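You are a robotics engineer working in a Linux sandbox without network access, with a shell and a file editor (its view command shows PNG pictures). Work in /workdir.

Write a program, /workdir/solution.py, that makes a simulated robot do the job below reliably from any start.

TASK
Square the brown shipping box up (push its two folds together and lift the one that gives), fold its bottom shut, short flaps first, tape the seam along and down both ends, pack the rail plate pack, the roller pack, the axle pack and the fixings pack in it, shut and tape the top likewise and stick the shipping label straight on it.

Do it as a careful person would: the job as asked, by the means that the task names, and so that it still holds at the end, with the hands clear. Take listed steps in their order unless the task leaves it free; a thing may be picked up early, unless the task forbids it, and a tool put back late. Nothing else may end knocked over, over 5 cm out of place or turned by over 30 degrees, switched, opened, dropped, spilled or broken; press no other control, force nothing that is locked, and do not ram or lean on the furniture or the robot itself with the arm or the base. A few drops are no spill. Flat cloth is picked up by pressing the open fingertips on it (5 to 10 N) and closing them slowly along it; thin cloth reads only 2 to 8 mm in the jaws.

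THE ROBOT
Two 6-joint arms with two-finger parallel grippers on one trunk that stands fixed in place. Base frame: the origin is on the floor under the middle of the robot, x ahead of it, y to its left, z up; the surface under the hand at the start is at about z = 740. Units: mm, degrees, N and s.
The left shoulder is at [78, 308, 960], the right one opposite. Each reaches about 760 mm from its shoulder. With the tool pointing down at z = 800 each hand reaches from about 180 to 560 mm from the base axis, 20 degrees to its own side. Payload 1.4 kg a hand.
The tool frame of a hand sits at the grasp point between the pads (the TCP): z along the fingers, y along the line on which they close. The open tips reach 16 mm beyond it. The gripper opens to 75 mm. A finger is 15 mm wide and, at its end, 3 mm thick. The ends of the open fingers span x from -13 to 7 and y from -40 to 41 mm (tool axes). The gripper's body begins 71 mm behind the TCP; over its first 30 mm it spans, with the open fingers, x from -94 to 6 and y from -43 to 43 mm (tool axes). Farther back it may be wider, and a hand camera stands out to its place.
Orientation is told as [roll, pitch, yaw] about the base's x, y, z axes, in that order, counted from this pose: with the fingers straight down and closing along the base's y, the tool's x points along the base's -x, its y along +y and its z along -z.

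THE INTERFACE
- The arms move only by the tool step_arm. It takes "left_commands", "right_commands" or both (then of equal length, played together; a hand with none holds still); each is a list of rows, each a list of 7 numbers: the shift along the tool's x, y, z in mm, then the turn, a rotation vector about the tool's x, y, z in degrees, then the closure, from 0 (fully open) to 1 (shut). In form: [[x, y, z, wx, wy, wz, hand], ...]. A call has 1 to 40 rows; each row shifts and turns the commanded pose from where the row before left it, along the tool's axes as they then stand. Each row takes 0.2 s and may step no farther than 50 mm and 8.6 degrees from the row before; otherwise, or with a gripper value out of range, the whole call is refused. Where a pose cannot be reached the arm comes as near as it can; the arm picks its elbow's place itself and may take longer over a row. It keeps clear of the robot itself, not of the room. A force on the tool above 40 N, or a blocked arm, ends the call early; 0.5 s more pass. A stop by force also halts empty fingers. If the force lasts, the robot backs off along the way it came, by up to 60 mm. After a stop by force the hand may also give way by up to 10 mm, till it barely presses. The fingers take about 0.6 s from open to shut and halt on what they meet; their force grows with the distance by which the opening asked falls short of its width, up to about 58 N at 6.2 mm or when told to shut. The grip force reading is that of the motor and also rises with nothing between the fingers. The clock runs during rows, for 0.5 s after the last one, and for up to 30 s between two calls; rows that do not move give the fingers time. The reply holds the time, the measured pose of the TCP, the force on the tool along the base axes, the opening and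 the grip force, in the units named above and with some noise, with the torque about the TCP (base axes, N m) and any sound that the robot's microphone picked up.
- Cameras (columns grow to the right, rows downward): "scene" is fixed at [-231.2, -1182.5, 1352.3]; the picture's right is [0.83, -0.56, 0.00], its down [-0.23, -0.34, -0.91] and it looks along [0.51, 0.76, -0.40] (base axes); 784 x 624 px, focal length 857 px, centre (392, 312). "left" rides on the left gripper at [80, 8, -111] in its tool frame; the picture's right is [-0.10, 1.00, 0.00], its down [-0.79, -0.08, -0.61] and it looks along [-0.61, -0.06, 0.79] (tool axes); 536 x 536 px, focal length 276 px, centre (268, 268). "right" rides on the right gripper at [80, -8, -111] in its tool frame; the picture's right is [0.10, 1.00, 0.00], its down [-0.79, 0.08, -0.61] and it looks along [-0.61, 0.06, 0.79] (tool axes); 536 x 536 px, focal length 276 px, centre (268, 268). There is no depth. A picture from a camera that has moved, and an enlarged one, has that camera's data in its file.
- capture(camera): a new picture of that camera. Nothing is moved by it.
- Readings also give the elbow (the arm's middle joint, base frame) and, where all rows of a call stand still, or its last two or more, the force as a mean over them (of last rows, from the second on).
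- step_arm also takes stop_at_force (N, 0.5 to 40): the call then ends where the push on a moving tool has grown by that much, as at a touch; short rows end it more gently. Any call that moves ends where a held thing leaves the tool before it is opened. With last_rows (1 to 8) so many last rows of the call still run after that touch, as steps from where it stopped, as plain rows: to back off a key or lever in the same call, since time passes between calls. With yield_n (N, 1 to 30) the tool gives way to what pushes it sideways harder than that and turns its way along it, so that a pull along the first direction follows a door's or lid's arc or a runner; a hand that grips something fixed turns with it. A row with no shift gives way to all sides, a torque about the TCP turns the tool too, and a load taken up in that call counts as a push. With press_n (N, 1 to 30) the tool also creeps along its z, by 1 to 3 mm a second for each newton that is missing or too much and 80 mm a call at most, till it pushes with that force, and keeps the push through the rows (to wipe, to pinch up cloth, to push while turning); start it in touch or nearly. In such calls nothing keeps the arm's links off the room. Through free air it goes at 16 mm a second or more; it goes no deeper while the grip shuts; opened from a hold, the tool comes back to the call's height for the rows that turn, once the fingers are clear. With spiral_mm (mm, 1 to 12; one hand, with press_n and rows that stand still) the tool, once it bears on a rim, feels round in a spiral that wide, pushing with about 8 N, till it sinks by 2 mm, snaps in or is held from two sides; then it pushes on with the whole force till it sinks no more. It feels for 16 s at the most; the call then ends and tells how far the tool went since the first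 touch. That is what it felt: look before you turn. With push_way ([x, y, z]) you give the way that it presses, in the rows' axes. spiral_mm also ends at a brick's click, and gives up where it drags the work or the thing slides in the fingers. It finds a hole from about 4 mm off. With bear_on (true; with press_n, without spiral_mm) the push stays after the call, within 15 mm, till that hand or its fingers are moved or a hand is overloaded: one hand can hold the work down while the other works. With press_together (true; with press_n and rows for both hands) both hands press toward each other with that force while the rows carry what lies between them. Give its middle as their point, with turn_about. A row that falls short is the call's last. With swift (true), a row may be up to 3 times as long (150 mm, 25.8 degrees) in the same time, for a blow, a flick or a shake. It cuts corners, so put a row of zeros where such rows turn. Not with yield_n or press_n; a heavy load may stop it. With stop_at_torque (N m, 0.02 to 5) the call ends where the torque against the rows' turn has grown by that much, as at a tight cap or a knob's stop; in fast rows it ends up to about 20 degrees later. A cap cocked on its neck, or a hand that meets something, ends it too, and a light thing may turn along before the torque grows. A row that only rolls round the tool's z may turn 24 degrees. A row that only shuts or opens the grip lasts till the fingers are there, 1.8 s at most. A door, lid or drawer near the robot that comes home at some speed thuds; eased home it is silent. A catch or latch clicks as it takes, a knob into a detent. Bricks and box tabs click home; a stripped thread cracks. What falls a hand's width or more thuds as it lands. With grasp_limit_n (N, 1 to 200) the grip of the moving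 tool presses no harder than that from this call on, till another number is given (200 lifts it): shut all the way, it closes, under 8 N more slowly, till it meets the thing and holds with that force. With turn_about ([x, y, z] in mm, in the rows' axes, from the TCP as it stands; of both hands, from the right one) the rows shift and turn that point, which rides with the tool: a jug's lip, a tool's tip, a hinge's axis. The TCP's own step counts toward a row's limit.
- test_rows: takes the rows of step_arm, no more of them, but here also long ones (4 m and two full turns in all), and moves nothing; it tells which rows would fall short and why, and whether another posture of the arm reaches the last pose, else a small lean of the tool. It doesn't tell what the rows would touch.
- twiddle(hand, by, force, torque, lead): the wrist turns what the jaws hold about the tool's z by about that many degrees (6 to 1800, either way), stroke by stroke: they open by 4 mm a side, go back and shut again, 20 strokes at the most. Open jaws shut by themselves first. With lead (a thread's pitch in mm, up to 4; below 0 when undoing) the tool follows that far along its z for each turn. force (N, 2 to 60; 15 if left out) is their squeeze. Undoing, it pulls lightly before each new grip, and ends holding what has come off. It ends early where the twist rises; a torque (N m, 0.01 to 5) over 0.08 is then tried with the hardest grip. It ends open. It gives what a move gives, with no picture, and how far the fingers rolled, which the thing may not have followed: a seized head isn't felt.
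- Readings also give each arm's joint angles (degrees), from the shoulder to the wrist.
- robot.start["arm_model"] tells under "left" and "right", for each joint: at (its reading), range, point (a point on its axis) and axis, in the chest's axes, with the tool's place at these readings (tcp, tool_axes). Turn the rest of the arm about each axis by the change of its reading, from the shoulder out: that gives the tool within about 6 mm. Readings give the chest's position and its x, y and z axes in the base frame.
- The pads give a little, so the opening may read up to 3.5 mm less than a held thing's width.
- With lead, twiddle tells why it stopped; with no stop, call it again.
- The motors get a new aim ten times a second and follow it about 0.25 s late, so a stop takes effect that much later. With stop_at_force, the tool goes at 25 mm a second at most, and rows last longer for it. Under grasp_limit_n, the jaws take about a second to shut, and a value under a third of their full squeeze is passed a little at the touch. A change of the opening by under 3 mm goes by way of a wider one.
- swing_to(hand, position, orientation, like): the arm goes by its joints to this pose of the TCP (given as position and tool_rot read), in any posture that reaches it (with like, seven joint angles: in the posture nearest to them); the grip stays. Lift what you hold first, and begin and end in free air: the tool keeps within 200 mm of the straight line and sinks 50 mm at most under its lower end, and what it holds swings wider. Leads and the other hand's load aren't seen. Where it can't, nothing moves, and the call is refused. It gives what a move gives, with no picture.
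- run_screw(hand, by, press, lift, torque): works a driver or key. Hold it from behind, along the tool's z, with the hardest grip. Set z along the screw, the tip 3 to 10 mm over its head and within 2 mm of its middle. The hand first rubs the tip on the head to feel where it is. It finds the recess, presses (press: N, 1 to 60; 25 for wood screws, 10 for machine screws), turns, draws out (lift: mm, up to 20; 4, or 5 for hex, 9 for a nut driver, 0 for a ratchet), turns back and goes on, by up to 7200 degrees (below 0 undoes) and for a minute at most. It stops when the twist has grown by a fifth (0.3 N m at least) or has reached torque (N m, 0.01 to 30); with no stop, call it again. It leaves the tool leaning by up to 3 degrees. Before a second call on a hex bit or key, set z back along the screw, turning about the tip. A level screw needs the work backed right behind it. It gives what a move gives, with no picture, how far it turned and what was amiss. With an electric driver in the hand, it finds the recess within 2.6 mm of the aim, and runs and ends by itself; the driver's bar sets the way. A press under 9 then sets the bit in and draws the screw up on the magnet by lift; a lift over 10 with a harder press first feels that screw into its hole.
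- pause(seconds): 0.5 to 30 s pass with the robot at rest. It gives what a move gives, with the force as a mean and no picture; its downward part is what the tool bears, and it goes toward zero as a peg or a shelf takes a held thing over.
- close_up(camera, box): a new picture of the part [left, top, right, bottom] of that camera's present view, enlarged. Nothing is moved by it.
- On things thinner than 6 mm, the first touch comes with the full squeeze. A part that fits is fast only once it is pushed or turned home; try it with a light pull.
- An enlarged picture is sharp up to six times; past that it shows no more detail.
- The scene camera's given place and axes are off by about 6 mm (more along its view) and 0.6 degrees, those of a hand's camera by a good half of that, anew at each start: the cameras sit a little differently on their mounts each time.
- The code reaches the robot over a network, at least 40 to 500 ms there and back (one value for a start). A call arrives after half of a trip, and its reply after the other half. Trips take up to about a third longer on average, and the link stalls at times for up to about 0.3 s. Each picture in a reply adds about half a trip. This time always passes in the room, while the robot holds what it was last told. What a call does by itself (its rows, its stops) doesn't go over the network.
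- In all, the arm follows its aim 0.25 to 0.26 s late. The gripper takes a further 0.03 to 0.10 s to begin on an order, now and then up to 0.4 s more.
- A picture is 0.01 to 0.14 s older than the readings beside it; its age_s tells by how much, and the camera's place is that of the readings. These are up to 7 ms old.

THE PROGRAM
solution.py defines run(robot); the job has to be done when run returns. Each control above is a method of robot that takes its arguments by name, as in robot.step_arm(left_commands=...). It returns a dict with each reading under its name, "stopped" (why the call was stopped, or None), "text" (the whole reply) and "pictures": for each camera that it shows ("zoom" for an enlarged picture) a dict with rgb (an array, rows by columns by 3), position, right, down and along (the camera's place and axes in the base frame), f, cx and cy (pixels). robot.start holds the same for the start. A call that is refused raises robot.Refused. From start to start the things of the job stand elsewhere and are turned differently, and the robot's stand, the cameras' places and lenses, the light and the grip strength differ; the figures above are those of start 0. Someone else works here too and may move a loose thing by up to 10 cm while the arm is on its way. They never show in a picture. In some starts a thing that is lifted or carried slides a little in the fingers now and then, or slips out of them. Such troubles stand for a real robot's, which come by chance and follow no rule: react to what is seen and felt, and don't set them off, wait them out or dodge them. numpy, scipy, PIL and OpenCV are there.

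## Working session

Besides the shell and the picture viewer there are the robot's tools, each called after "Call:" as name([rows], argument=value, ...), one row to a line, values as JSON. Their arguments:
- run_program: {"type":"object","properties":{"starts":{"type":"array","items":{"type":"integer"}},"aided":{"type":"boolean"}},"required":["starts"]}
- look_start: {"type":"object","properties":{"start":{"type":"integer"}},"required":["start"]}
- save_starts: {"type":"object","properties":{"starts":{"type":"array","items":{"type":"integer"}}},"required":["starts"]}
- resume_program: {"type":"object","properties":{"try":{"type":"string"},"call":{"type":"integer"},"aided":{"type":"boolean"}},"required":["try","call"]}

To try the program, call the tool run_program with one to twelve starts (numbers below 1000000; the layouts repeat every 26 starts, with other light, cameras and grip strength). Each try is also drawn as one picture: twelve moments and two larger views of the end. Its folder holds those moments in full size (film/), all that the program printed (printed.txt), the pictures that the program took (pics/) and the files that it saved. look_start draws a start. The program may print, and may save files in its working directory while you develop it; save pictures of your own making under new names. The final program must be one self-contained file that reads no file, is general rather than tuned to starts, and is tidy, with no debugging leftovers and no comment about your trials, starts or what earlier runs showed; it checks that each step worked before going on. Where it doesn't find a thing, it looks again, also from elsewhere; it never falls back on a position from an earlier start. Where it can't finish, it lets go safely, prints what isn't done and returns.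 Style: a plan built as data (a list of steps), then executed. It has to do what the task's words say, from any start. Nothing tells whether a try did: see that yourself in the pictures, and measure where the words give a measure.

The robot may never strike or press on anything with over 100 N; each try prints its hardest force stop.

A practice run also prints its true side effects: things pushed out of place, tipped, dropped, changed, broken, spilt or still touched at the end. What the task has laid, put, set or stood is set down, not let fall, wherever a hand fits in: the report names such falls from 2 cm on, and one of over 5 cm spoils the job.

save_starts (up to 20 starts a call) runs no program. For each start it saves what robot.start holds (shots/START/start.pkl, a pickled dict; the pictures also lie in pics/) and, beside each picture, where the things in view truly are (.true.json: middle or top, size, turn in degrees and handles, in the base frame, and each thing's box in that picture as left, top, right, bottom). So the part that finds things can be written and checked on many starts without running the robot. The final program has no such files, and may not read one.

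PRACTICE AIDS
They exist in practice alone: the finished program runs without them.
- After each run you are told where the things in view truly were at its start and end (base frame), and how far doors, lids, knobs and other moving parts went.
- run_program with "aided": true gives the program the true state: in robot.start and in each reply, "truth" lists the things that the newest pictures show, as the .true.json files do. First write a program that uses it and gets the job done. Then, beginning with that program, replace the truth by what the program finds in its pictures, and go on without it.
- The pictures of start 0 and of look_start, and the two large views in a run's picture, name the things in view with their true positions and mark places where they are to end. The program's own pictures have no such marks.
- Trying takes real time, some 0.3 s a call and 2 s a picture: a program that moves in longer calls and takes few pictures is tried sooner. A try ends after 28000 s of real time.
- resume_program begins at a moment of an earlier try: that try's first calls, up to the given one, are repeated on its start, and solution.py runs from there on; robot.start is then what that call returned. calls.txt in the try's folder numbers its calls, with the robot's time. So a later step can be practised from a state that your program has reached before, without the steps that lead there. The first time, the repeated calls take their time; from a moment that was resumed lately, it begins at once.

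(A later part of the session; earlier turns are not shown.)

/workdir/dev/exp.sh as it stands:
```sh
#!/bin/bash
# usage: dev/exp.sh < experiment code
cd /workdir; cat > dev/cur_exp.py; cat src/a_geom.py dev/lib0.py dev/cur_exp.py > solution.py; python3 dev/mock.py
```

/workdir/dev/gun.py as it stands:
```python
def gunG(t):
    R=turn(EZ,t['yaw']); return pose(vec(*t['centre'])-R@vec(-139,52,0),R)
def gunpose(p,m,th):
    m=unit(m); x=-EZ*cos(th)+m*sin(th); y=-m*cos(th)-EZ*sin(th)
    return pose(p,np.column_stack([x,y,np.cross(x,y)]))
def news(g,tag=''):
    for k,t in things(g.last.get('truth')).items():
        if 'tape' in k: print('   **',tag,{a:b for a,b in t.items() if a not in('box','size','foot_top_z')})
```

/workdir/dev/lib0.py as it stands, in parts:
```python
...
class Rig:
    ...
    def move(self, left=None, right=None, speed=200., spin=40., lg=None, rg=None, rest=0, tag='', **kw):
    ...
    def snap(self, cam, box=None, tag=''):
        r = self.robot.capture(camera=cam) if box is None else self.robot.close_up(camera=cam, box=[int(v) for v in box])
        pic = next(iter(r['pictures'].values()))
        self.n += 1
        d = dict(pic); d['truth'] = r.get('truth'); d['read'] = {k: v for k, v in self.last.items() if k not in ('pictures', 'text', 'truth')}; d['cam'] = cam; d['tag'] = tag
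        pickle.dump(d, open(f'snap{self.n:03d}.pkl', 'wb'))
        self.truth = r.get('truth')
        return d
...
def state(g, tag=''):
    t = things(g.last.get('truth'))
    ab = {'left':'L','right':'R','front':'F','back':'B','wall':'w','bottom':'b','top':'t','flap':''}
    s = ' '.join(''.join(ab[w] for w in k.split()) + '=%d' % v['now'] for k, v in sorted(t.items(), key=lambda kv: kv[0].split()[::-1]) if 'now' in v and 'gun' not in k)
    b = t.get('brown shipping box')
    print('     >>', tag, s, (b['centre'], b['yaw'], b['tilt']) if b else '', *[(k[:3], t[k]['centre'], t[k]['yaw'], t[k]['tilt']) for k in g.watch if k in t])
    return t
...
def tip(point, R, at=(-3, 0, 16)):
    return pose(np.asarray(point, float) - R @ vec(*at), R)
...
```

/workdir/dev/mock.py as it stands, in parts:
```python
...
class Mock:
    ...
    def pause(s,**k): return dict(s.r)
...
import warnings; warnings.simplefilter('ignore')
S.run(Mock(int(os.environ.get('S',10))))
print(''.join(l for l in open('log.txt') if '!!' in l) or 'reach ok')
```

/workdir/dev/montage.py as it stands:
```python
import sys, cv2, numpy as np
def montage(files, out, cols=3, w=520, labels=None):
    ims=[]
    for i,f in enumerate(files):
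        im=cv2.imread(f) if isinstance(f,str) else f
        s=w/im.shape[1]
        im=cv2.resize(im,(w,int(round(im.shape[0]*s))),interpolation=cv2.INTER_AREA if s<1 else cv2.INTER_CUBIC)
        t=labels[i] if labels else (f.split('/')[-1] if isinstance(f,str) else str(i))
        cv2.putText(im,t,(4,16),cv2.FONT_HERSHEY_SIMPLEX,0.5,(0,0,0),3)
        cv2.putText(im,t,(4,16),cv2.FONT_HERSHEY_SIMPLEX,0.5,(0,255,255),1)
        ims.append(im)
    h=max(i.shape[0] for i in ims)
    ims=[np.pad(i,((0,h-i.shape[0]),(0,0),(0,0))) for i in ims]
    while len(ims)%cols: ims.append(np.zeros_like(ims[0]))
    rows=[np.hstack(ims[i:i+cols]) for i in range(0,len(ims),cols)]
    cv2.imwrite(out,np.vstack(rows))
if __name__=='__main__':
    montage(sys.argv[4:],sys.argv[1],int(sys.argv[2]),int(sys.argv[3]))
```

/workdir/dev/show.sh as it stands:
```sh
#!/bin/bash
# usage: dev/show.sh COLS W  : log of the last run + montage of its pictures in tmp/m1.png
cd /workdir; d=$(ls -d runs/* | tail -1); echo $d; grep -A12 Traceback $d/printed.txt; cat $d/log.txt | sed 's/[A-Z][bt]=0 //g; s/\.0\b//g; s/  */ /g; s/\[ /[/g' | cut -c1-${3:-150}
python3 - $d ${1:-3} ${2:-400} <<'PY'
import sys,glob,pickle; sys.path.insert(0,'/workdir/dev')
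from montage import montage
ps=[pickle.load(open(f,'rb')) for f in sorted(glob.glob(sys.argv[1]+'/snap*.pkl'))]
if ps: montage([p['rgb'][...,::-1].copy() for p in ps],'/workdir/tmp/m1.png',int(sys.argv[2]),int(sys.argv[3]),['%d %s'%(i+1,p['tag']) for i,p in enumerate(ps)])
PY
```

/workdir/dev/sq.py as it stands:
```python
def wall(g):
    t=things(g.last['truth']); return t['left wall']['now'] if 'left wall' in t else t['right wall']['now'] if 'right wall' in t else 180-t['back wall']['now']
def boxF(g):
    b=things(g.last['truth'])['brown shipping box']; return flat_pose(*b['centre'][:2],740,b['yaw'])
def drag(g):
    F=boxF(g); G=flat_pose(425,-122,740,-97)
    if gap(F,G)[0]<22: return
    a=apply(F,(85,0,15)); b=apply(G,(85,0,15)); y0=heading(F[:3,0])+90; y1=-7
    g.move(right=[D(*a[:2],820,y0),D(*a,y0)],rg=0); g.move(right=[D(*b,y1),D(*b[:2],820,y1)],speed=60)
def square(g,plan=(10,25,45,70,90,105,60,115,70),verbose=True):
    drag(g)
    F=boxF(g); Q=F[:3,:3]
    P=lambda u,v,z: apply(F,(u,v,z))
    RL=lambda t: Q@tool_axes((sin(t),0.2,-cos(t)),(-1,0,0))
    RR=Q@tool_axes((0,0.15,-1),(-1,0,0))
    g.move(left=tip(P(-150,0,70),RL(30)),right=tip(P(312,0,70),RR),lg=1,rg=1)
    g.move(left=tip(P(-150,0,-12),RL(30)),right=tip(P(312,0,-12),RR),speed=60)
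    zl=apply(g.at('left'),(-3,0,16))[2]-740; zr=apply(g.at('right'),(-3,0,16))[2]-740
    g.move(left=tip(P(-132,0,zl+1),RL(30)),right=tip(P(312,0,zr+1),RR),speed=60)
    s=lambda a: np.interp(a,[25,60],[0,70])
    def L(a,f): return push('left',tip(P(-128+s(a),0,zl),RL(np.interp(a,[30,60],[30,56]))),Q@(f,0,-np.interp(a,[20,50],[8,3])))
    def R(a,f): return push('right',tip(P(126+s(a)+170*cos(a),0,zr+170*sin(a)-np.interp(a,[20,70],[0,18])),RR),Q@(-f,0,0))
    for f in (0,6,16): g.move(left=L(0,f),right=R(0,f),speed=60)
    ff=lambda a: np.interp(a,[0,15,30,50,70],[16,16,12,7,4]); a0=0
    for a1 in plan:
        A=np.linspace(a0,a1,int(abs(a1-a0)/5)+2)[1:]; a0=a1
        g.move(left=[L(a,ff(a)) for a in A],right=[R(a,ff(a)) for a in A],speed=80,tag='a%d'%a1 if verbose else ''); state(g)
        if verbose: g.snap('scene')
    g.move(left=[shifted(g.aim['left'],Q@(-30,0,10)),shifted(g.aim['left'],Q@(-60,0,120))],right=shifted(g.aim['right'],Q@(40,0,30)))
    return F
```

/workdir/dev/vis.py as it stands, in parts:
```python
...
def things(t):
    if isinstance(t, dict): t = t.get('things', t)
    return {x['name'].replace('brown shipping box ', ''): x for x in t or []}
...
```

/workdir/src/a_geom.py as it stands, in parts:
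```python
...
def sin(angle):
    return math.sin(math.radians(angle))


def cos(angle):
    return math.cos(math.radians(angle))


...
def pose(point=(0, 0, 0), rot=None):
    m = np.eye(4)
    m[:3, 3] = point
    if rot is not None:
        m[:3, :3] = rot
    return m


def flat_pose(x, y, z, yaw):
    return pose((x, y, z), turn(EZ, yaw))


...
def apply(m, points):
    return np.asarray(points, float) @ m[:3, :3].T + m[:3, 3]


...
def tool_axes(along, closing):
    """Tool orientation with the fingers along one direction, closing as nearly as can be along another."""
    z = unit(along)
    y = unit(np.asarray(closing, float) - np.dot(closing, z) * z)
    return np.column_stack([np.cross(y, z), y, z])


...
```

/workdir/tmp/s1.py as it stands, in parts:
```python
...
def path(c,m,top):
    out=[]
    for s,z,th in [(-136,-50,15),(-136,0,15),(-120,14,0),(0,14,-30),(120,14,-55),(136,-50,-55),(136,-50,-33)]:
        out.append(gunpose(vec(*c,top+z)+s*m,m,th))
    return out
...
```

Call:
run_program(starts=[10], aided=true)

```text
start 10: the program ran to its end; ended at 34 s after 27 calls; force stops 1, the hardest at 40 N; side effects: none; picture: runs/016_start10/film.png
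truly, at the start (base frame, mm): brown shipping box middle [447.0, -71.0, 742.0], turned -100.0 degrees; rail plate pack middle [502.0, 234.0, 754.0], turned -9.0 degrees; brown shipping box inside top [403.0, -63.0, 828.0], turned -100.0 degrees; roller pack middle [292.0, 145.0, 755.0], turned 153.0 degrees; axle pack middle [253.0, 15.0, 751.0], turned -91.0 degrees; fixings pack middle [340.0, 296.0, 757.0], turned -12.0 degrees; shipping label middle [570.0, 120.0, 815.0], turned -90.0 degrees; brown shipping box front bottom flap middle [355.0, -55.0, 742.0], turned to 0.0 degrees (shut 90.0, open 0.0); brown shipping box left bottom flap middle [365.0, -21.0, 749.0], turned to 0.0 degrees (shut 90.0, open 0.0); brown shipping box back bottom flap middle [327.0, -223.0, 752.0], turned to 0.0 degrees (shut 90.0, open 0.0); brown shipping box left wall middle [453.0, -36.0, 749.0], turned to 2.0 degrees (shut 90.0, open 0.0); brown shipping box back wall middle [419.0, -238.0, 752.0], turned to 178.0 degrees (shut 90.0, open 0.0); brown shipping box right bottom flap middle [324.0, -258.0, 745.0], turned to -0.0 degrees (shut 90.0, open 0.0); brown shipping box right wall middle [413.0, -273.0, 745.0], turned to 2.0 degrees (shut 90.0, open 0.0); brown shipping box left top flap middle [542.0, -51.0, 749.0], turned to 0.0 degrees (shut 90.0, open 0.0); brown shipping box front top flap middle [540.0, -86.0, 742.0], turned to 0.0 degrees (shut 90.0, open 0.0)
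truly, at the end (base frame, mm): brown shipping box middle [419.0, -168.0, 742.0], turned -98.0 degrees; rail plate pack middle [502.0, 234.0, 754.0], turned -9.0 degrees; roller pack middle [292.0, 145.0, 755.0], turned 153.0 degrees; axle pack middle [253.0, 15.0, 751.0], turned -91.0 degrees; fixings pack middle [340.0, 296.0, 757.0], turned -12.0 degrees; shipping label middle [570.0, 120.0, 815.0], turned -90.0 degrees; brown shipping box back wall middle [403.0, -283.0, 870.0], turned to 133.0 degrees (shut 90.0, open 0.0); brown shipping box right wall middle [394.0, -346.0, 805.0], turned to 47.0 degrees (shut 90.0, open 0.0); brown shipping box left wall middle [427.0, -106.0, 807.0], turned to 47.0 degrees (shut 90.0, open 0.0); brown shipping box back bottom flap middle [310.0, -270.0, 870.0], turned to 0.0 degrees (shut 90.0, open 0.0); brown shipping box back top flap middle [496.0, -296.0, 870.0], turned to 0.0 degrees (shut 90.0, open 0.0); brown shipping box left bottom flap middle [338.0, -93.0, 807.0], turned to 0.0 degrees (shut 90.0, open 0.0); brown shipping box right bottom flap middle [305.0, -334.0, 804.0], turned to 0.0 degrees (shut 90.0, open 0.0); brown shipping box right top flap middle [483.0, -358.0, 804.0], turned to -0.0 degrees (shut 90.0, open 0.0); brown shipping box left top flap middle [516.0, -118.0, 807.0], turned to 0.0 degrees (shut 90.0, open 0.0); label feeder middle [596.0, 120.0, 777.0], turned -90.0 degrees
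truly, parts that move: brown shipping box front bottom flap turns from 90 (shut) to 0 (open) degrees: 0 at the start, 0 to 0.2 on the way, 0.2 at the end; brown shipping box left bottom flap turns from 90 (shut) to 0 (open) degrees: 0 at the start, 0 to 0 on the way, 0 at the end; brown shipping box back bottom flap turns from 90 (shut) to 0 (open) degrees: 0 at the start, 0 to 0 on the way, 0 at the end; brown shipping box left wall turns from 90 (shut) to 0 (open) degrees: 2 at the start, 2 to 116.3 on the way, 47 at the end; brown shipping box back wall turns from 90 (shut) to 0 (open) degrees: 178 at the start, 63.7 to 178 on the way, 133 at the end; brown shipping box right bottom flap turns from 90 (shut) to 0 (open) degrees: -0 at the start, -0 to -0 on the way, 0 at the end; brown shipping box right wall turns from 90 (shut) to 0 (open) degrees: 2 at the start, 2 to 116.3 on the way, 47 at the end; brown shipping box left top flap turns from 90 (shut) to 0 (open) degrees: 0 at the start, 0 to 0 on the way, 0 at the end
```

```bash
cd /workdir && dev/show.sh 3 400 220
```

```text
runs/016_start10
2 r at 436,-153,770 err 4,2,15 F -1,-1,9 w75
8 l at 450,41,757 err 6,-5,16 F -5,2,7 w0
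8 r at 389,-424,756 err 2,-2,13 F -4,2,9 w0
11 l at 440,34,752 err 19,-11,26 F -5,1,9 w0
12 l at 433,19,752 err 14,4,13 F -1,4,5 w0
12 r at 392,-396,757 err 4,-21,1 F -1,-4,3 w0
14 l at 431,17,752 err 22,47,-10 F -2,15,6 w0
14 r at 390,-393,757 err 8,-65,-3 F 0,-13,1 w0
15 a10 l at 431,17,753 err 23,47,-10 F 2,14,5 w0
15 a10 r at 387,-390,782 err 4,-64,-8 F -2,-12,0 w0
 >> Bw=169 Lw=10 Rw=10 ([430, -107, 742], -97, 0)
17 a25 l at 432,18,753 err 18,38,-6 F 3,10,4 w0
17 a25 r at 391,-377,826 err 2,-51,-3 F -2,-10,1 w0
 >> Bw=153 Lw=26 Rw=26 ([431, -108, 742], -97, 0)
18 a45 l at 435,-6,751 err 16,30,-6 F -3,10,5 w0
18 a45 r at 388,-377,865 err -2,-21,-2 F -2,-3,1 w0
 >> Bw=137 Lw=42 Rw=42 ([430, -132, 743], -99, 0)
 STOPPED a70 stopped in row 5 (left hand): the force on the tool passed its limit at 40 N (the readings are from after the stop); the commanded pose is now the measured one
20 a70 l at 438,-20,749 err 0,0,0 F 1,1,-1 w0
20 a70 r at 391,-386,882 err 0,0,0 F -1,-2,0 w0
 >> Bw=134 Lw=45 Rw=45 ([431, -150, 747], -99, 1)
22 a90 l at 436,-30,748 err 14,16,3 F 0,4,2 w0
22 a90 r at 404,-293,914 err -1,-6,5 F -4,-2,0 w0
 >> Bw=92 Lw=87 Rw=87 ([430, -158, 744], -99, 1)
24 a105 l at 434,-34,748 err 11,12,3 F 0,6,2 w0
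24 a105 r at 408,-244,908 err -4,-1,4 F -2,-2,0 w0
 >> Bw=73 Lw=107 Rw=107 ([427, -162, 745], -99, 1)
26 a60 l at 424,-46,748 err 4,5,1 F 2,0,-1 w0
26 a60 r at 394,-359,893 err 2,5,4 F -2,0,3 w0
 >> Bw=108 Lw=71 Rw=71 ([421, -175, 744], -97, 1)
29 a115 l at 430,-39,748 err 8,7,3 F 2,3,1 w0
29 a115 r at 407,-226,899 err -9,-11,5 F -4,-5,0 w0
 >> Bw=63 Lw=116 Rw=116 ([420, -168, 745], -100, 2)
32 a70 l at 429,-40,748 err 7,6,3 F 0,2,1 w0
32 a70 r at 396,-339,899 err 0,6,1 F 1,-1,1 w0
 >> Bw=103 Lw=76 Rw=76 ([421, -169, 744], -99, 1)
 >> Bw=133 Lw=47 Rw=47 ([419, -168, 742], -98, 0)
```

View /workdir/tmp/m1.png

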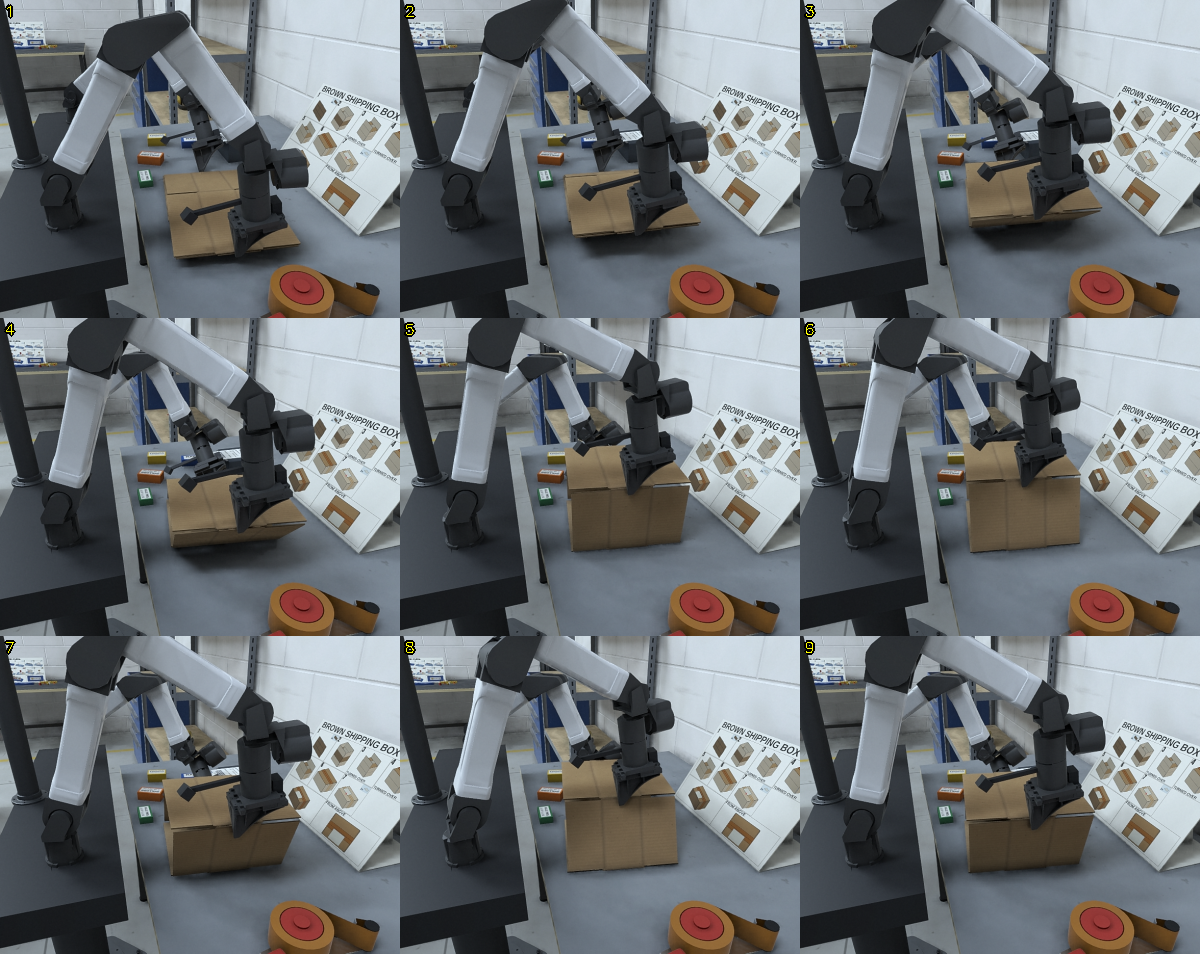

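```bash
cd /workdir && python3 - <<'E'
s=open('dev/sq.py').read()
s=s.replace("tool_axes((sin(t),0.2,-cos(t))","tool_axes((sin(t),0.2+(t-30)/70,-cos(t))")
s=s.replace("    for a1 in plan:\n","    for a1 in plan:\n        if a1<0:\n            g.last=g.robot.pause(seconds=-a1); state(g,'wait'); continue\n        if a0>60: ff=lambda a:3; s=lambda a:70\n")
s=s.replace("        if verbose: g.snap('scene')\n","")
open('dev/sq.py','w').write(s)
E
( cat dev/sq.py dev/gun.py; cat <<'E'
def run(robot):
    g=Rig(robot); square(g,(65,20,92,30,92,-30,60,30,125,60,30,125,-30,90,60,30,-30),False); state(g)
E
) | dev/exp.sh
```

```text
reach ok
```

Call:
run_program(starts=[10], aided=true)

```text
start 10: the program ran to its end; ended at 148 s after 26 calls; force stops 0; side effects: none; picture: runs/017_start10/film.png
truly, at the start (base frame, mm): brown shipping box middle [447.0, -71.0, 742.0], turned -100.0 degrees; rail plate pack middle [502.0, 234.0, 754.0], turned -9.0 degrees; brown shipping box inside top [403.0, -63.0, 828.0], turned -100.0 degrees; roller pack middle [292.0, 145.0, 755.0], turned 153.0 degrees; axle pack middle [253.0, 15.0, 751.0], turned -91.0 degrees; fixings pack middle [340.0, 296.0, 757.0], turned -12.0 degrees; shipping label middle [570.0, 120.0, 815.0], turned -90.0 degrees; brown shipping box front bottom flap middle [355.0, -55.0, 742.0], turned to 0.0 degrees (shut 90.0, open 0.0); brown shipping box left bottom flap middle [365.0, -21.0, 749.0], turned to 0.0 degrees (shut 90.0, open 0.0); brown shipping box back bottom flap middle [327.0, -223.0, 752.0], turned to 0.0 degrees (shut 90.0, open 0.0); brown shipping box left wall middle [453.0, -36.0, 749.0], turned to 2.0 degrees (shut 90.0, open 0.0); brown shipping box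 back wall middle [419.0, -238.0, 752.0], turned to 178.0 degrees (shut 90.0, open 0.0); brown shipping box right bottom flap middle [324.0, -258.0, 745.0], turned to -0.0 degrees (shut 90.0, open 0.0); brown shipping box right wall middle [413.0, -273.0, 745.0], turned to 2.0 degrees (shut 90.0, open 0.0); brown shipping box left top flap middle [542.0, -51.0, 749.0], turned to 0.0 degrees (shut 90.0, open 0.0); brown shipping box front top flap middle [540.0, -86.0, 742.0], turned to 0.0 degrees (shut 90.0, open 0.0)
truly, at the end (base frame, mm): brown shipping box middle [452.0, -38.0, 742.0], turned -103.0 degrees; rail plate pack middle [502.0, 234.0, 754.0], turned -9.0 degrees; brown shipping box inside top [408.0, -28.0, 828.0], turned -103.0 degrees; roller pack middle [292.0, 145.0, 755.0], turned 153.0 degrees; axle pack middle [253.0, 15.0, 751.0], turned -91.0 degrees; fixings pack middle [340.0, 296.0, 757.0], turned -12.0 degrees; shipping label middle [570.0, 120.0, 815.0], turned -90.0 degrees; brown shipping box left wall middle [460.0, -4.0, 749.0], turned to 2.0 degrees (shut 90.0, open 0.0); red tape gun middle [419.0, -541.0, 769.0], turned 10.0 degrees; brown shipping box left bottom flap middle [372.0, 16.0, 748.0], turned to 0.3 degrees (shut 90.0, open 0.0); brown shipping box front bottom flap middle [360.0, -17.0, 742.0], turned to 0.0 degrees (shut 90.0, open 0.0); brown shipping box left top flap middle [547.0, -25.0, 748.0], turned to 0.3 degrees (shut 90.0, open 0.0); brown shipping box front top flap middle [543.0, -60.0, 742.0], turned to 0.0 degrees (shut 90.0, open 0.0); label feeder middle [596.0, 120.0, 777.0], turned -90.0 degrees; brown shipping box right wall middle [405.0, -238.0, 745.0], turned to 2.0 degrees (shut 90.0, open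 0.0); brown shipping box right top flap middle [493.0, -259.0, 745.0], turned to -0.0 degrees (shut 90.0, open 0.0)
truly, parts that move: brown shipping box front bottom flap turns from 90 (shut) to 0 (open) degrees: 0 at the start, 0 to 0.1 on the way, 0 at the end; brown shipping box left bottom flap turns from 90 (shut) to 0 (open) degrees: 0 at the start, 0 to 0.3 on the way, 0.3 at the end; brown shipping box back bottom flap turns from 90 (shut) to 0 (open) degrees: 0 at the start, 0 to 0.3 on the way, 0.3 at the end; brown shipping box left wall turns from 90 (shut) to 0 (open) degrees: 2 at the start, 2 to 2 on the way, 2 at the end; brown shipping box back wall turns from 90 (shut) to 0 (open) degrees: 178 at the start, 178 to 178 on the way, 178 at the end; brown shipping box right bottom flap turns from 90 (shut) to 0 (open) degrees: -0 at the start, -0 to 0.1 on the way, 0.1 at the end; brown shipping box right wall turns from 90 (shut) to 0 (open) degrees: 2 at the start, 2 to 2 on the way, 2 at the end; brown shipping box left top flap turns from 90 (shut) to 0 (open) degrees: 0 at the start, 0 to 0.3 on the way, 0.3 at the end
```

```bash
cd /workdir && dev/show.sh 3 400 220 | grep -v " at "
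```

```text
runs/017_start10
 >> Bw=178 Lw=2 Rw=2 ([451, -40, 742], -103, 0)
 >> Bw=178 Lw=2 Rw=2 ([451, -40, 742], -103, 0)
 >> Bw=178 Lw=2 Rw=2 ([452, -42, 742], -103, 0)
 >> Bw=178 Lw=2 Rw=2 ([452, -42, 742], -103, 0)
 >> Bw=178 Lw=2 Rw=2 ([452, -42, 742], -103, 0)
 >> wait Bw=178 Lw=2 Rw=2 ([452, -42, 742], -103, 0)
 >> Bw=178 Lw=2 Rw=2 ([452, -42, 742], -103, 0)
 >> Bw=178 Lw=2 Rw=2 ([452, -42, 742], -103, 0)
 >> Bw=178 Lw=2 Rw=2 ([452, -44, 742], -103, 0)
 >> Bw=178 Lw=2 Rw=2 ([452, -44, 742], -103, 0)
 >> Bw=178 Lw=2 Rw=2 ([452, -44, 742], -103, 0)
 >> Bw=178 Lw=2 Rw=2 ([452, -45, 742], -103, 0)
 >> wait Bw=178 Lw=2 Rw=2 ([452, -45, 742], -103, 0)
 >> Bw=178 Lw=2 Rw=2 ([452, -45, 742], -103, 0)
 >> Bw=178 Lw=2 Rw=2 ([452, -45, 742], -103, 0)
 >> Bw=178 Lw=2 Rw=2 ([452, -45, 742], -103, 0)
 >> wait Bw=178 Lw=2 Rw=2 ([452, -45, 742], -103, 0)
 >> Lw=2 Rw=2 ([452, -38, 742], -103, 0)
```

```bash
cd /workdir && dev/show.sh 3 400 220 | head -14; ls runs/017*/film; head -12 runs/017*/calls.txt
```

```text
runs/017_start10
2 r at 436,-152,770 err 4,2,15 F -1,-1,8 w75
8 l at 464,60,776 err 2,-2,35 F -7,6,15 w0
8 r at 391,-402,756 err 2,-1,12 F -3,2,8 w0
11 l at 452,50,762 err 12,-11,18 F -5,1,5 w0
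12 r at 396,-367,757 err 3,-10,1 F -3,1,0 w0
14 r at 390,-326,760 err -1,-15,-1 F 0,-3,1 w0
 >> Bw=178 Lw=2 Rw=2 ([451, -40, 742], -103, 0)
20 l at 431,-27,763 err 6,-7,17 F -1,1,5 w0
 >> Bw=178 Lw=2 Rw=2 ([451, -40, 742], -103, 0)
 >> Bw=178 Lw=2 Rw=2 ([452, -42, 742], -103, 0)
27 l at 431,-28,763 err 2,-3,10 F -3,4,1 w0
 >> Bw=178 Lw=2 Rw=2 ([452, -42, 742], -103, 0)
 >> Bw=178 Lw=2 Rw=2 ([452, -42, 742], -103, 0)
00_0s.png
01_7s.png
02_12s.png
03_20s.png
04_27s.png
05_61s.png
06_69s.png
07_75s.png
08_110s.png
09_116s.png
10_147s.png
11_148s.png
1 2.0 s step_arm
2 4.8 s step_arm
3 6.5 s step_arm
4 8.5 s step_arm
5 9.8 s step_arm
6 11.2 s step_arm
7 12.5 s step_arm
8 14.1 s step_arm
9 17.4 s step_arm
10 20.2 s step_arm
11 23.8 s step_arm
12 27.0 s step_arm
```

```bash
cd /workdir && cat > tmp/lay.py <<'E'
import sys; sys.path.insert(0,'/workdir/dev')
from vis import *
ims=[]
for n in range(26):
    th={}
    for c in ('scene','left','right'): th.update(things(json.load(open(f'/workdir/shots/{n}/pics/000_{c}.true.json'))))
    im=np.full((200,300,3),255,np.uint8); s=.27
    X=lambda p: (int(130-p[1]*s),int(235-p[0]*s))
    def rect(F,x0,x1,y0,y1,col): cv2.fillPoly(im,[np.array([X(apply(F,(x,y,0))) for x,y in ((x0,y0),(x1,y0),(x1,y1),(x0,y1))])],col)
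    for x in range(200,801,100): cv2.line(im,X((x,500)),X((x,-700)),(220,220,220))
    for y in range(-600,401,100): cv2.line(im,X((0,y)),X((900,y)),(220,220,220) if y else (0,0,0))
    b=th['brown shipping box']; rect(flat_pose(*b['centre'],b['yaw']),-121,291,-135,135,(100,150,190))
    for k,t in th.items():
        if 'size' in t and 'centre' in t and k!='brown shipping box':
            F=flat_pose(*t['centre'],t['yaw'])
            if k=='shipping label': rect(F,-60,60,-33,85,(0,0,0))
            rect(F,-t['size'][0]/2,t['size'][0]/2,-t['size'][1]/2,t['size'][1]/2,(200,100,0) if 'pack' in k else (160,160,160) if k=='shipping label' else (0,0,200))
    cv2.circle(im,X((400,-150)),2,(0,0,255),-1)
    ims.append(im)
montage(ims,'/workdir/tmp/m1.png',6,260,[str(i) for i in range(26)])
E
python3 tmp/lay.py
```

```text
Traceback (most recent call last):
  File "/workdir/tmp/lay.py", line 12, in <module>
    b=th['brown shipping box']; rect(flat_pose(*b['centre'],b['yaw']),-121,291,-135,135,(100,150,190))
      ~~^^^^^^^^^^^^^^^^^^^^^^
KeyError: 'brown shipping box'
```

View /workdir/tmp/m1.png

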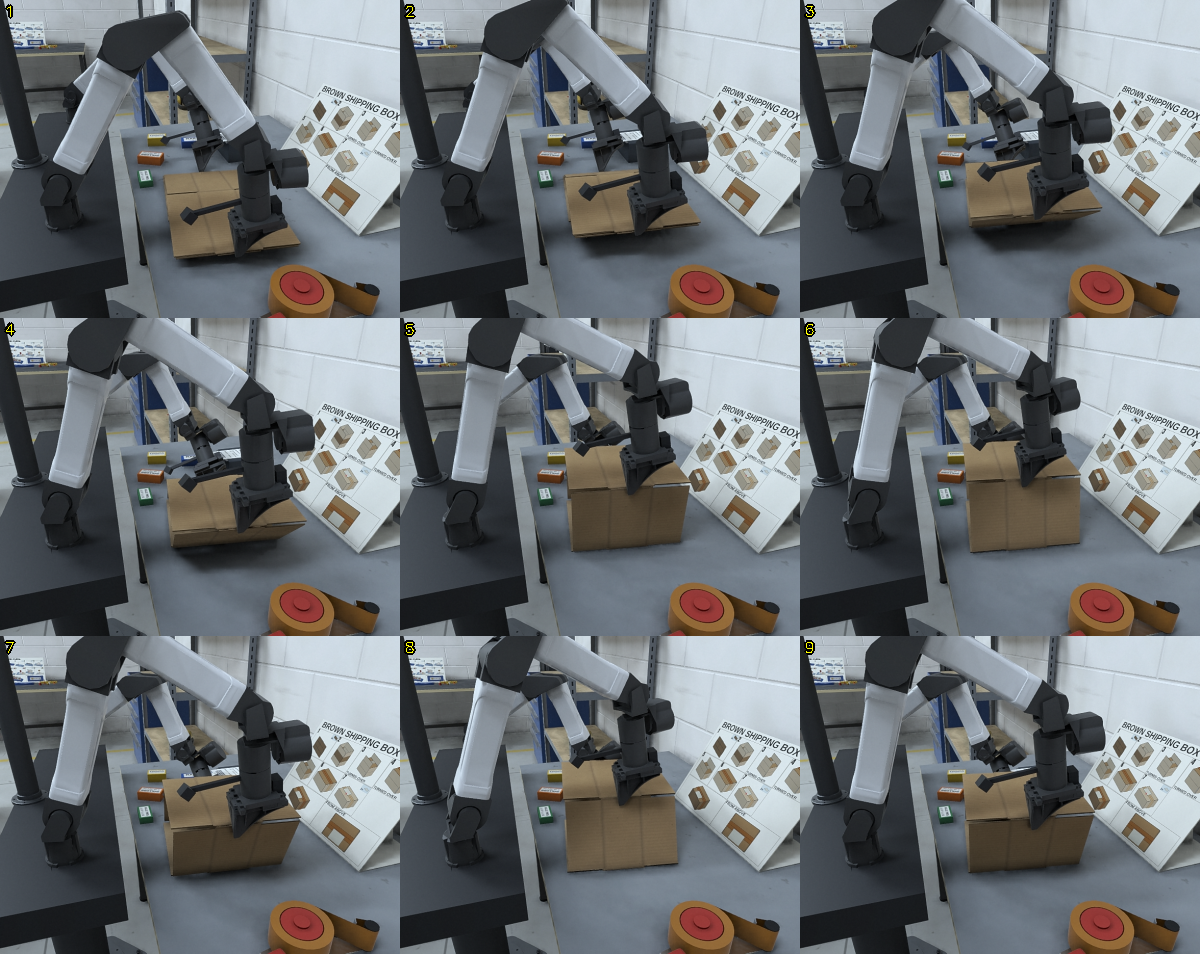

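```bash
cd /workdir && cat >> dev/vis.py <<'E'
def truth_of(n):
    th={}
    for c in ('scene','left','right'): th.update(things(json.load(open(f'/workdir/shots/{n}/pics/000_{c}.true.json'))))
    return th
def flat_of(th):
    if 'brown shipping box' in th:
        b=th['brown shipping box']; return flat_pose(*b['centre'][:2],740,b['yaw'])
    b=th['inside']; return flat_pose(*b['top'][:2],740,b['yaw'])@pose((0,45,0))
E
sed -i "s/b=th\['brown shipping box'\]; rect(flat_pose(\*b\['centre'\],b\['yaw'\])/rect(flat_of(th)/" tmp/lay.py; python3 tmp/lay.py
```

```text
(no output)
```

View /workdir/tmp/m1.png

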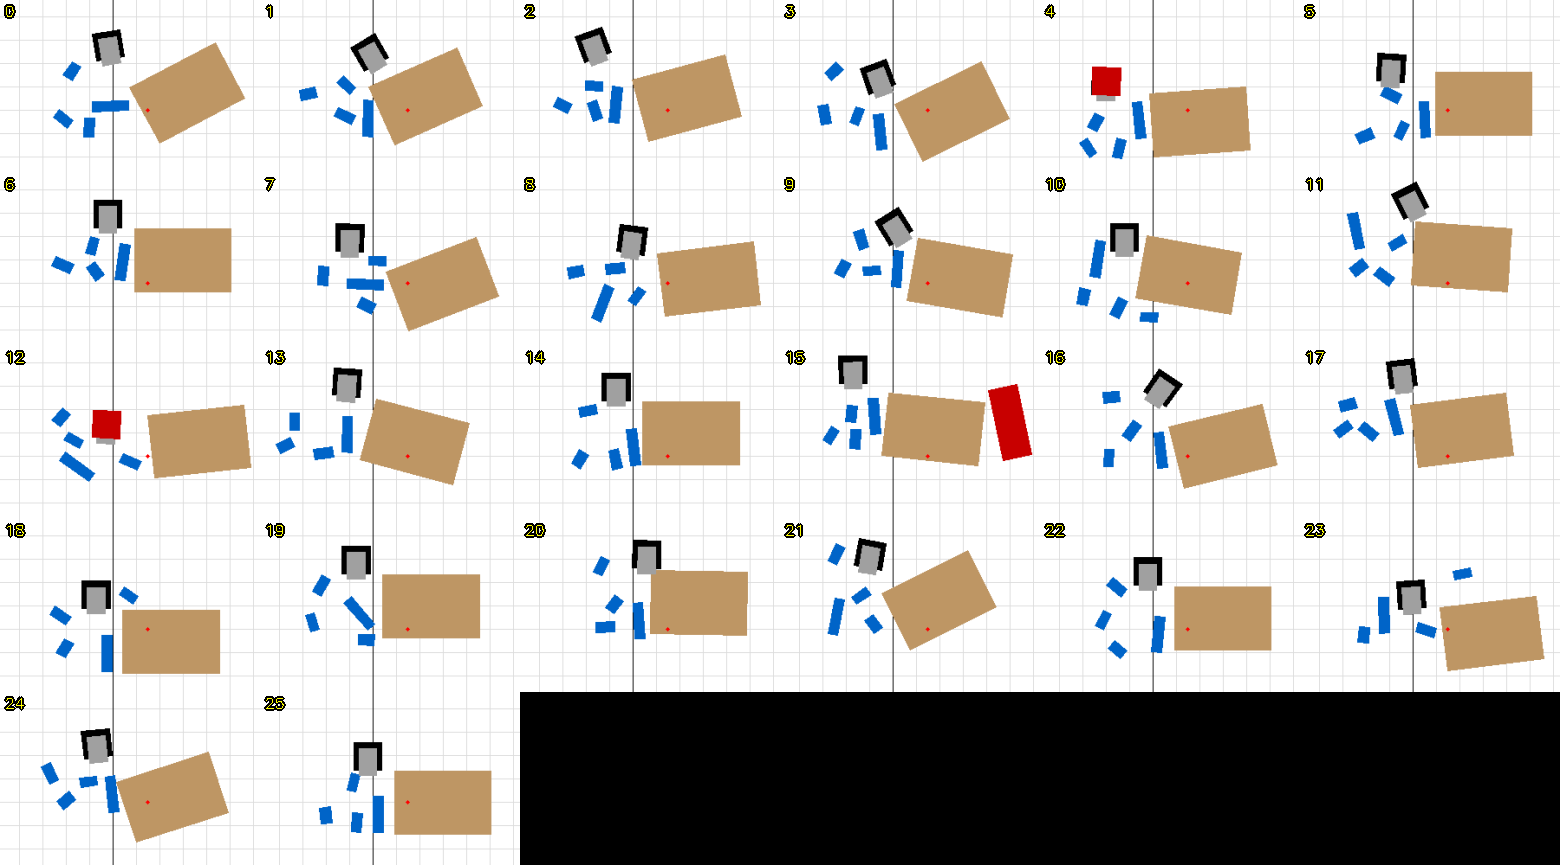

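```bash
cd /workdir
sed -i 's/G=flat_pose(425,-122,740,-97)/G=flat_pose(420,-130,740,-97)/' dev/sq.py; sed -i "s/os.environ.get('S',10)/os.environ.get('S',13)/" dev/mock.py
( cat dev/sq.py dev/gun.py; cat <<'E'
def run(robot):
    g=Rig(robot); square(g,(25,65,20,92,30,92,-30,60,30,125,60,30,125,-30,90,60,30,-30),False); state(g); g.snap('scene')
E
) | dev/exp.sh
```

```text
reach ok
```

Call:
run_program(starts=[13], aided=true)

```text
start 13: the program ran to its end; ended at 159 s after 28 calls; force stops 1, the hardest at 40 N; side effects: none; picture: runs/018_start13/film.png
truly, at the start (base frame, mm): brown shipping box middle [482.0, -98.0, 742.0], turned -105.0 degrees; rail plate pack middle [492.0, 109.0, 754.0], turned -1.0 degrees; brown shipping box inside top [439.0, -86.0, 828.0], turned -105.0 degrees; roller pack middle [410.0, 210.0, 755.0], turned -82.0 degrees; axle pack middle [548.0, 333.0, 751.0], turned 0.0 degrees; fixings pack middle [445.0, 373.0, 757.0], turned 117.0 degrees; shipping label middle [688.0, 111.0, 815.0], turned -94.0 degrees; brown shipping box front bottom flap middle [391.0, -73.0, 742.0], turned to 0.0 degrees (shut 90.0, open 0.0); brown shipping box left bottom flap middle [404.0, -40.0, 749.0], turned to 0.0 degrees (shut 90.0, open 0.0); brown shipping box back bottom flap middle [347.0, -237.0, 752.0], turned to 0.0 degrees (shut 90.0, open 0.0); brown shipping box left wall middle [491.0, -64.0, 749.0], turned to 2.0 degrees (shut 90.0, open 0.0); brown shipping box right bottom flap middle [341.0, -272.0, 745.0], turned to -0.0 degrees (shut 90.0, open 0.0); brown shipping box back wall middle [437.0, -262.0, 752.0], turned to 178.0 degrees (shut 90.0, open 0.0); brown shipping box left top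 flap middle [578.0, -87.0, 749.0], turned to 0.0 degrees (shut 90.0, open 0.0); brown shipping box front top flap middle [572.0, -122.0, 742.0], turned to 0.0 degrees (shut 90.0, open 0.0); brown shipping box back top flap middle [528.0, -286.0, 752.0], turned to 0.0 degrees (shut 90.0, open 0.0)
truly, at the end (base frame, mm): brown shipping box middle [469.0, -108.0, 742.0], turned -106.0 degrees; rail plate pack middle [478.0, 67.0, 754.0], turned 0.0 degrees; brown shipping box inside top [426.0, -96.0, 828.0], turned -106.0 degrees; roller pack middle [410.0, 210.0, 755.0], turned -82.0 degrees; axle pack middle [548.0, 333.0, 751.0], turned 0.0 degrees; fixings pack middle [445.0, 373.0, 757.0], turned 117.0 degrees; shipping label middle [688.0, 111.0, 815.0], turned -94.0 degrees; brown shipping box left wall middle [479.0, -75.0, 749.0], turned to 2.0 degrees (shut 90.0, open 0.0); brown shipping box left bottom flap middle [393.0, -49.0, 748.0], turned to 0.2 degrees (shut 90.0, open 0.0); brown shipping box left top flap middle [565.0, -100.0, 748.0], turned to 0.2 degrees (shut 90.0, open 0.0); brown shipping box front bottom flap middle [379.0, -82.0, 742.0], turned to 0.1 degrees (shut 90.0, open 0.0); brown shipping box right wall middle [411.0, -305.0, 745.0], turned to 2.0 degrees (shut 90.0, open 0.0); brown shipping box front top flap middle [559.0, -135.0, 742.0], turned to 0.0 degrees (shut 90.0, open 0.0); brown shipping box right bottom flap middle [325.0, -280.0, 745.0], turned to -0.0 degrees (shut 90.0, open 0.0); brown shipping box right top flap middle [497.0, -331.0, 745.0], turned to -0.1 degrees (shut 90.0, open 0.0); brown shipping box back wall middle [421.0, -271.0, 752.0], turned to 178.0 degrees (shut 90.0, open 0.0)
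truly, parts that move: brown shipping box front bottom flap turns from 90 (shut) to 0 (open) degrees: 0 at the start, -0.1 to 0.1 on the way, 0.1 at the end; brown shipping box left bottom flap turns from 90 (shut) to 0 (open) degrees: 0 at the start, 0 to 0.2 on the way, 0.2 at the end; brown shipping box back bottom flap turns from 90 (shut) to 0 (open) degrees: 0 at the start, 0 to 0.5 on the way, 0.3 at the end; brown shipping box left wall turns from 90 (shut) to 0 (open) degrees: 2 at the start, 2 to 2 on the way, 2 at the end; brown shipping box right bottom flap turns from 90 (shut) to 0 (open) degrees: -0 at the start, -0.1 to -0 on the way, -0 at the end; brown shipping box back wall turns from 90 (shut) to 0 (open) degrees: 178 at the start, 178 to 178 on the way, 178 at the end; brown shipping box left top flap turns from 90 (shut) to 0 (open) degrees: 0 at the start, 0 to 0.2 on the way, 0.2 at the end; brown shipping box front top flap turns from 90 (shut) to 0 (open) degrees: 0 at the start, -0.1 to 0.1 on the way, 0 at the end
```

```bash
cd /workdir && dev/show.sh 1 700 220 | grep -v " at "
```

```text
runs/018_start13
 >> Bw=178 Lw=2 ([481, -87, 762], -107, 10)
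 >> Bw=178 Lw=2 ([475, -123, 745], -108, 1)
 >> Bw=178 Lw=2 ([473, -129, 742], -108, 0)
 >> Bw=178 Lw=2 ([473, -129, 742], -108, 0)
 >> Bw=178 Lw=2 ([473, -129, 742], -108, 0)
 >> Bw=178 Lw=2 ([473, -129, 742], -108, 0)
 >> wait Bw=178 Lw=2 ([473, -129, 742], -108, 0)
 >> Bw=178 Lw=2 ([473, -129, 742], -108, 0)
 >> Bw=178 Lw=2 ([473, -129, 742], -108, 0)
 >> Bw=178 Lw=2 ([473, -129, 742], -108, 0)
 >> Bw=178 Lw=2 ([473, -129, 742], -108, 0)
 >> Bw=178 Lw=2 ([473, -129, 742], -108, 0)
 >> Bw=178 Lw=2 ([473, -129, 742], -108, 0)
 >> wait Bw=178 Lw=2 ([473, -129, 742], -108, 0)
 >> Bw=178 Lw=2 ([473, -129, 742], -108, 0)
 >> Bw=178 Lw=2 ([473, -129, 742], -108, 0)
 >> Bw=178 Lw=2 ([473, -129, 742], -108, 0)
 >> wait Bw=178 Lw=2 ([473, -129, 742], -108, 0)
 >> Bw=178 Lw=2 ([469, -108, 742], -106, 0)
```

```bash
cd /workdir && dev/show.sh 1 700 220 | head -16; python3 dev/montage.py tmp/m1.png 2 600 runs/018*/film/0[0-3]*
```

```text
runs/018_start13
2 r at 462,-180,768 err 2,0,13 F -1,0,7 w75
10 l at 514,43,757 err 1,-1,16 F -1,2,3 w0
10 r at 378,-406,755 err 1,0,12 F -2,1,9 w0
14 l at 506,29,756 err 16,-13,35 F 3,0,8 w0
15 l at 504,24,757 err 28,13,28 F -1,6,5 w0
17 l at 504,19,758 err 54,56,11 F 0,15,9 w0
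17 r at 388,-364,757 err -11,-45,-7 F -1,-10,-2 w0
19 l at 504,20,758 err 46,47,12 F 4,11,6 w0
19 r at 391,-358,825 err -13,-42,-7 F -2,-9,0 w0
 >> Bw=178 Lw=2 ([481, -87, 762], -107, 10)
 STOPPED stopped in row 8 (left hand): the force on the tool passed its limit at 40 N (the readings are from after the stop); the commanded pose is now the measured one
 >> Bw=178 Lw=2 ([475, -123, 745], -108, 1)
25 l at 484,-64,767 err 22,-26,44 F -3,0,8 w0
25 r at 371,-420,812 err 4,13,0 F 0,0,0 w0
 >> Bw=178 Lw=2 ([473, -129, 742], -108, 0)
```

View /workdir/tmp/m1.png

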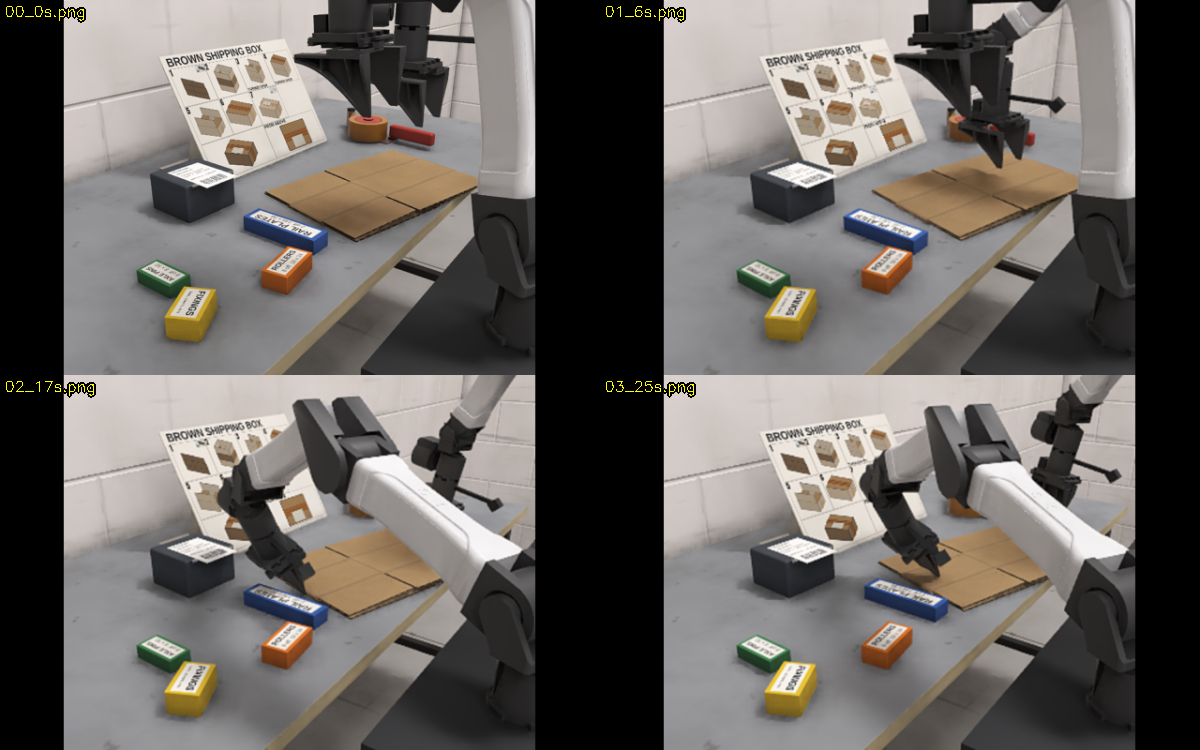

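```bash
cd /workdir
cat >> dev/sq.py <<'E'
def bend(g,plan,tl=58):
    F=boxF(g); Q=F[:3,:3]; a0=wall(g)
    P=lambda u,v,z: apply(F,(u,v,z))
    RL=Q@tool_axes((sin(tl),0.45,-cos(tl)),(-1,0,0)); RR=Q@tool_axes((0,0.15,-1),(-1,0,0))
    R=lambda a,o=0: tip(P(128+o+170*cos(a),0,170*sin(a)-16),RR)
    g.move(left=[tip(P(-150,0,70),RL),tip(P(-145,0,6),RL),tip(P(-128,0,4),RL)],right=[R(a0,40),R(a0,20),R(a0)],lg=1,rg=1,speed=100)
    for a1 in plan:
        if a1<0:
            g.last=g.robot.pause(seconds=-a1); state(g,'wait'); continue
        A=np.linspace(a0,a1,int(abs(a1-a0)/5)+2)[1:]; a0=a1
        g.move(right=[R(a) for a in A],speed=60,rest=2); state(g,a1)
E
( cat dev/sq.py dev/gun.py; cat <<'E'
def run(robot):
    g=Rig(robot); g.snap('scene'); g.last=robot.pause(seconds=1); bend(g,(95,30,95,-30,30,130,30,130,-30,80,30,-30,150,30)); state(g); g.snap('scene')
E
) | S=10 FROM=/workdir/runs/016_start10/last.pkl dev/exp.sh
```

```text
reach ok
```

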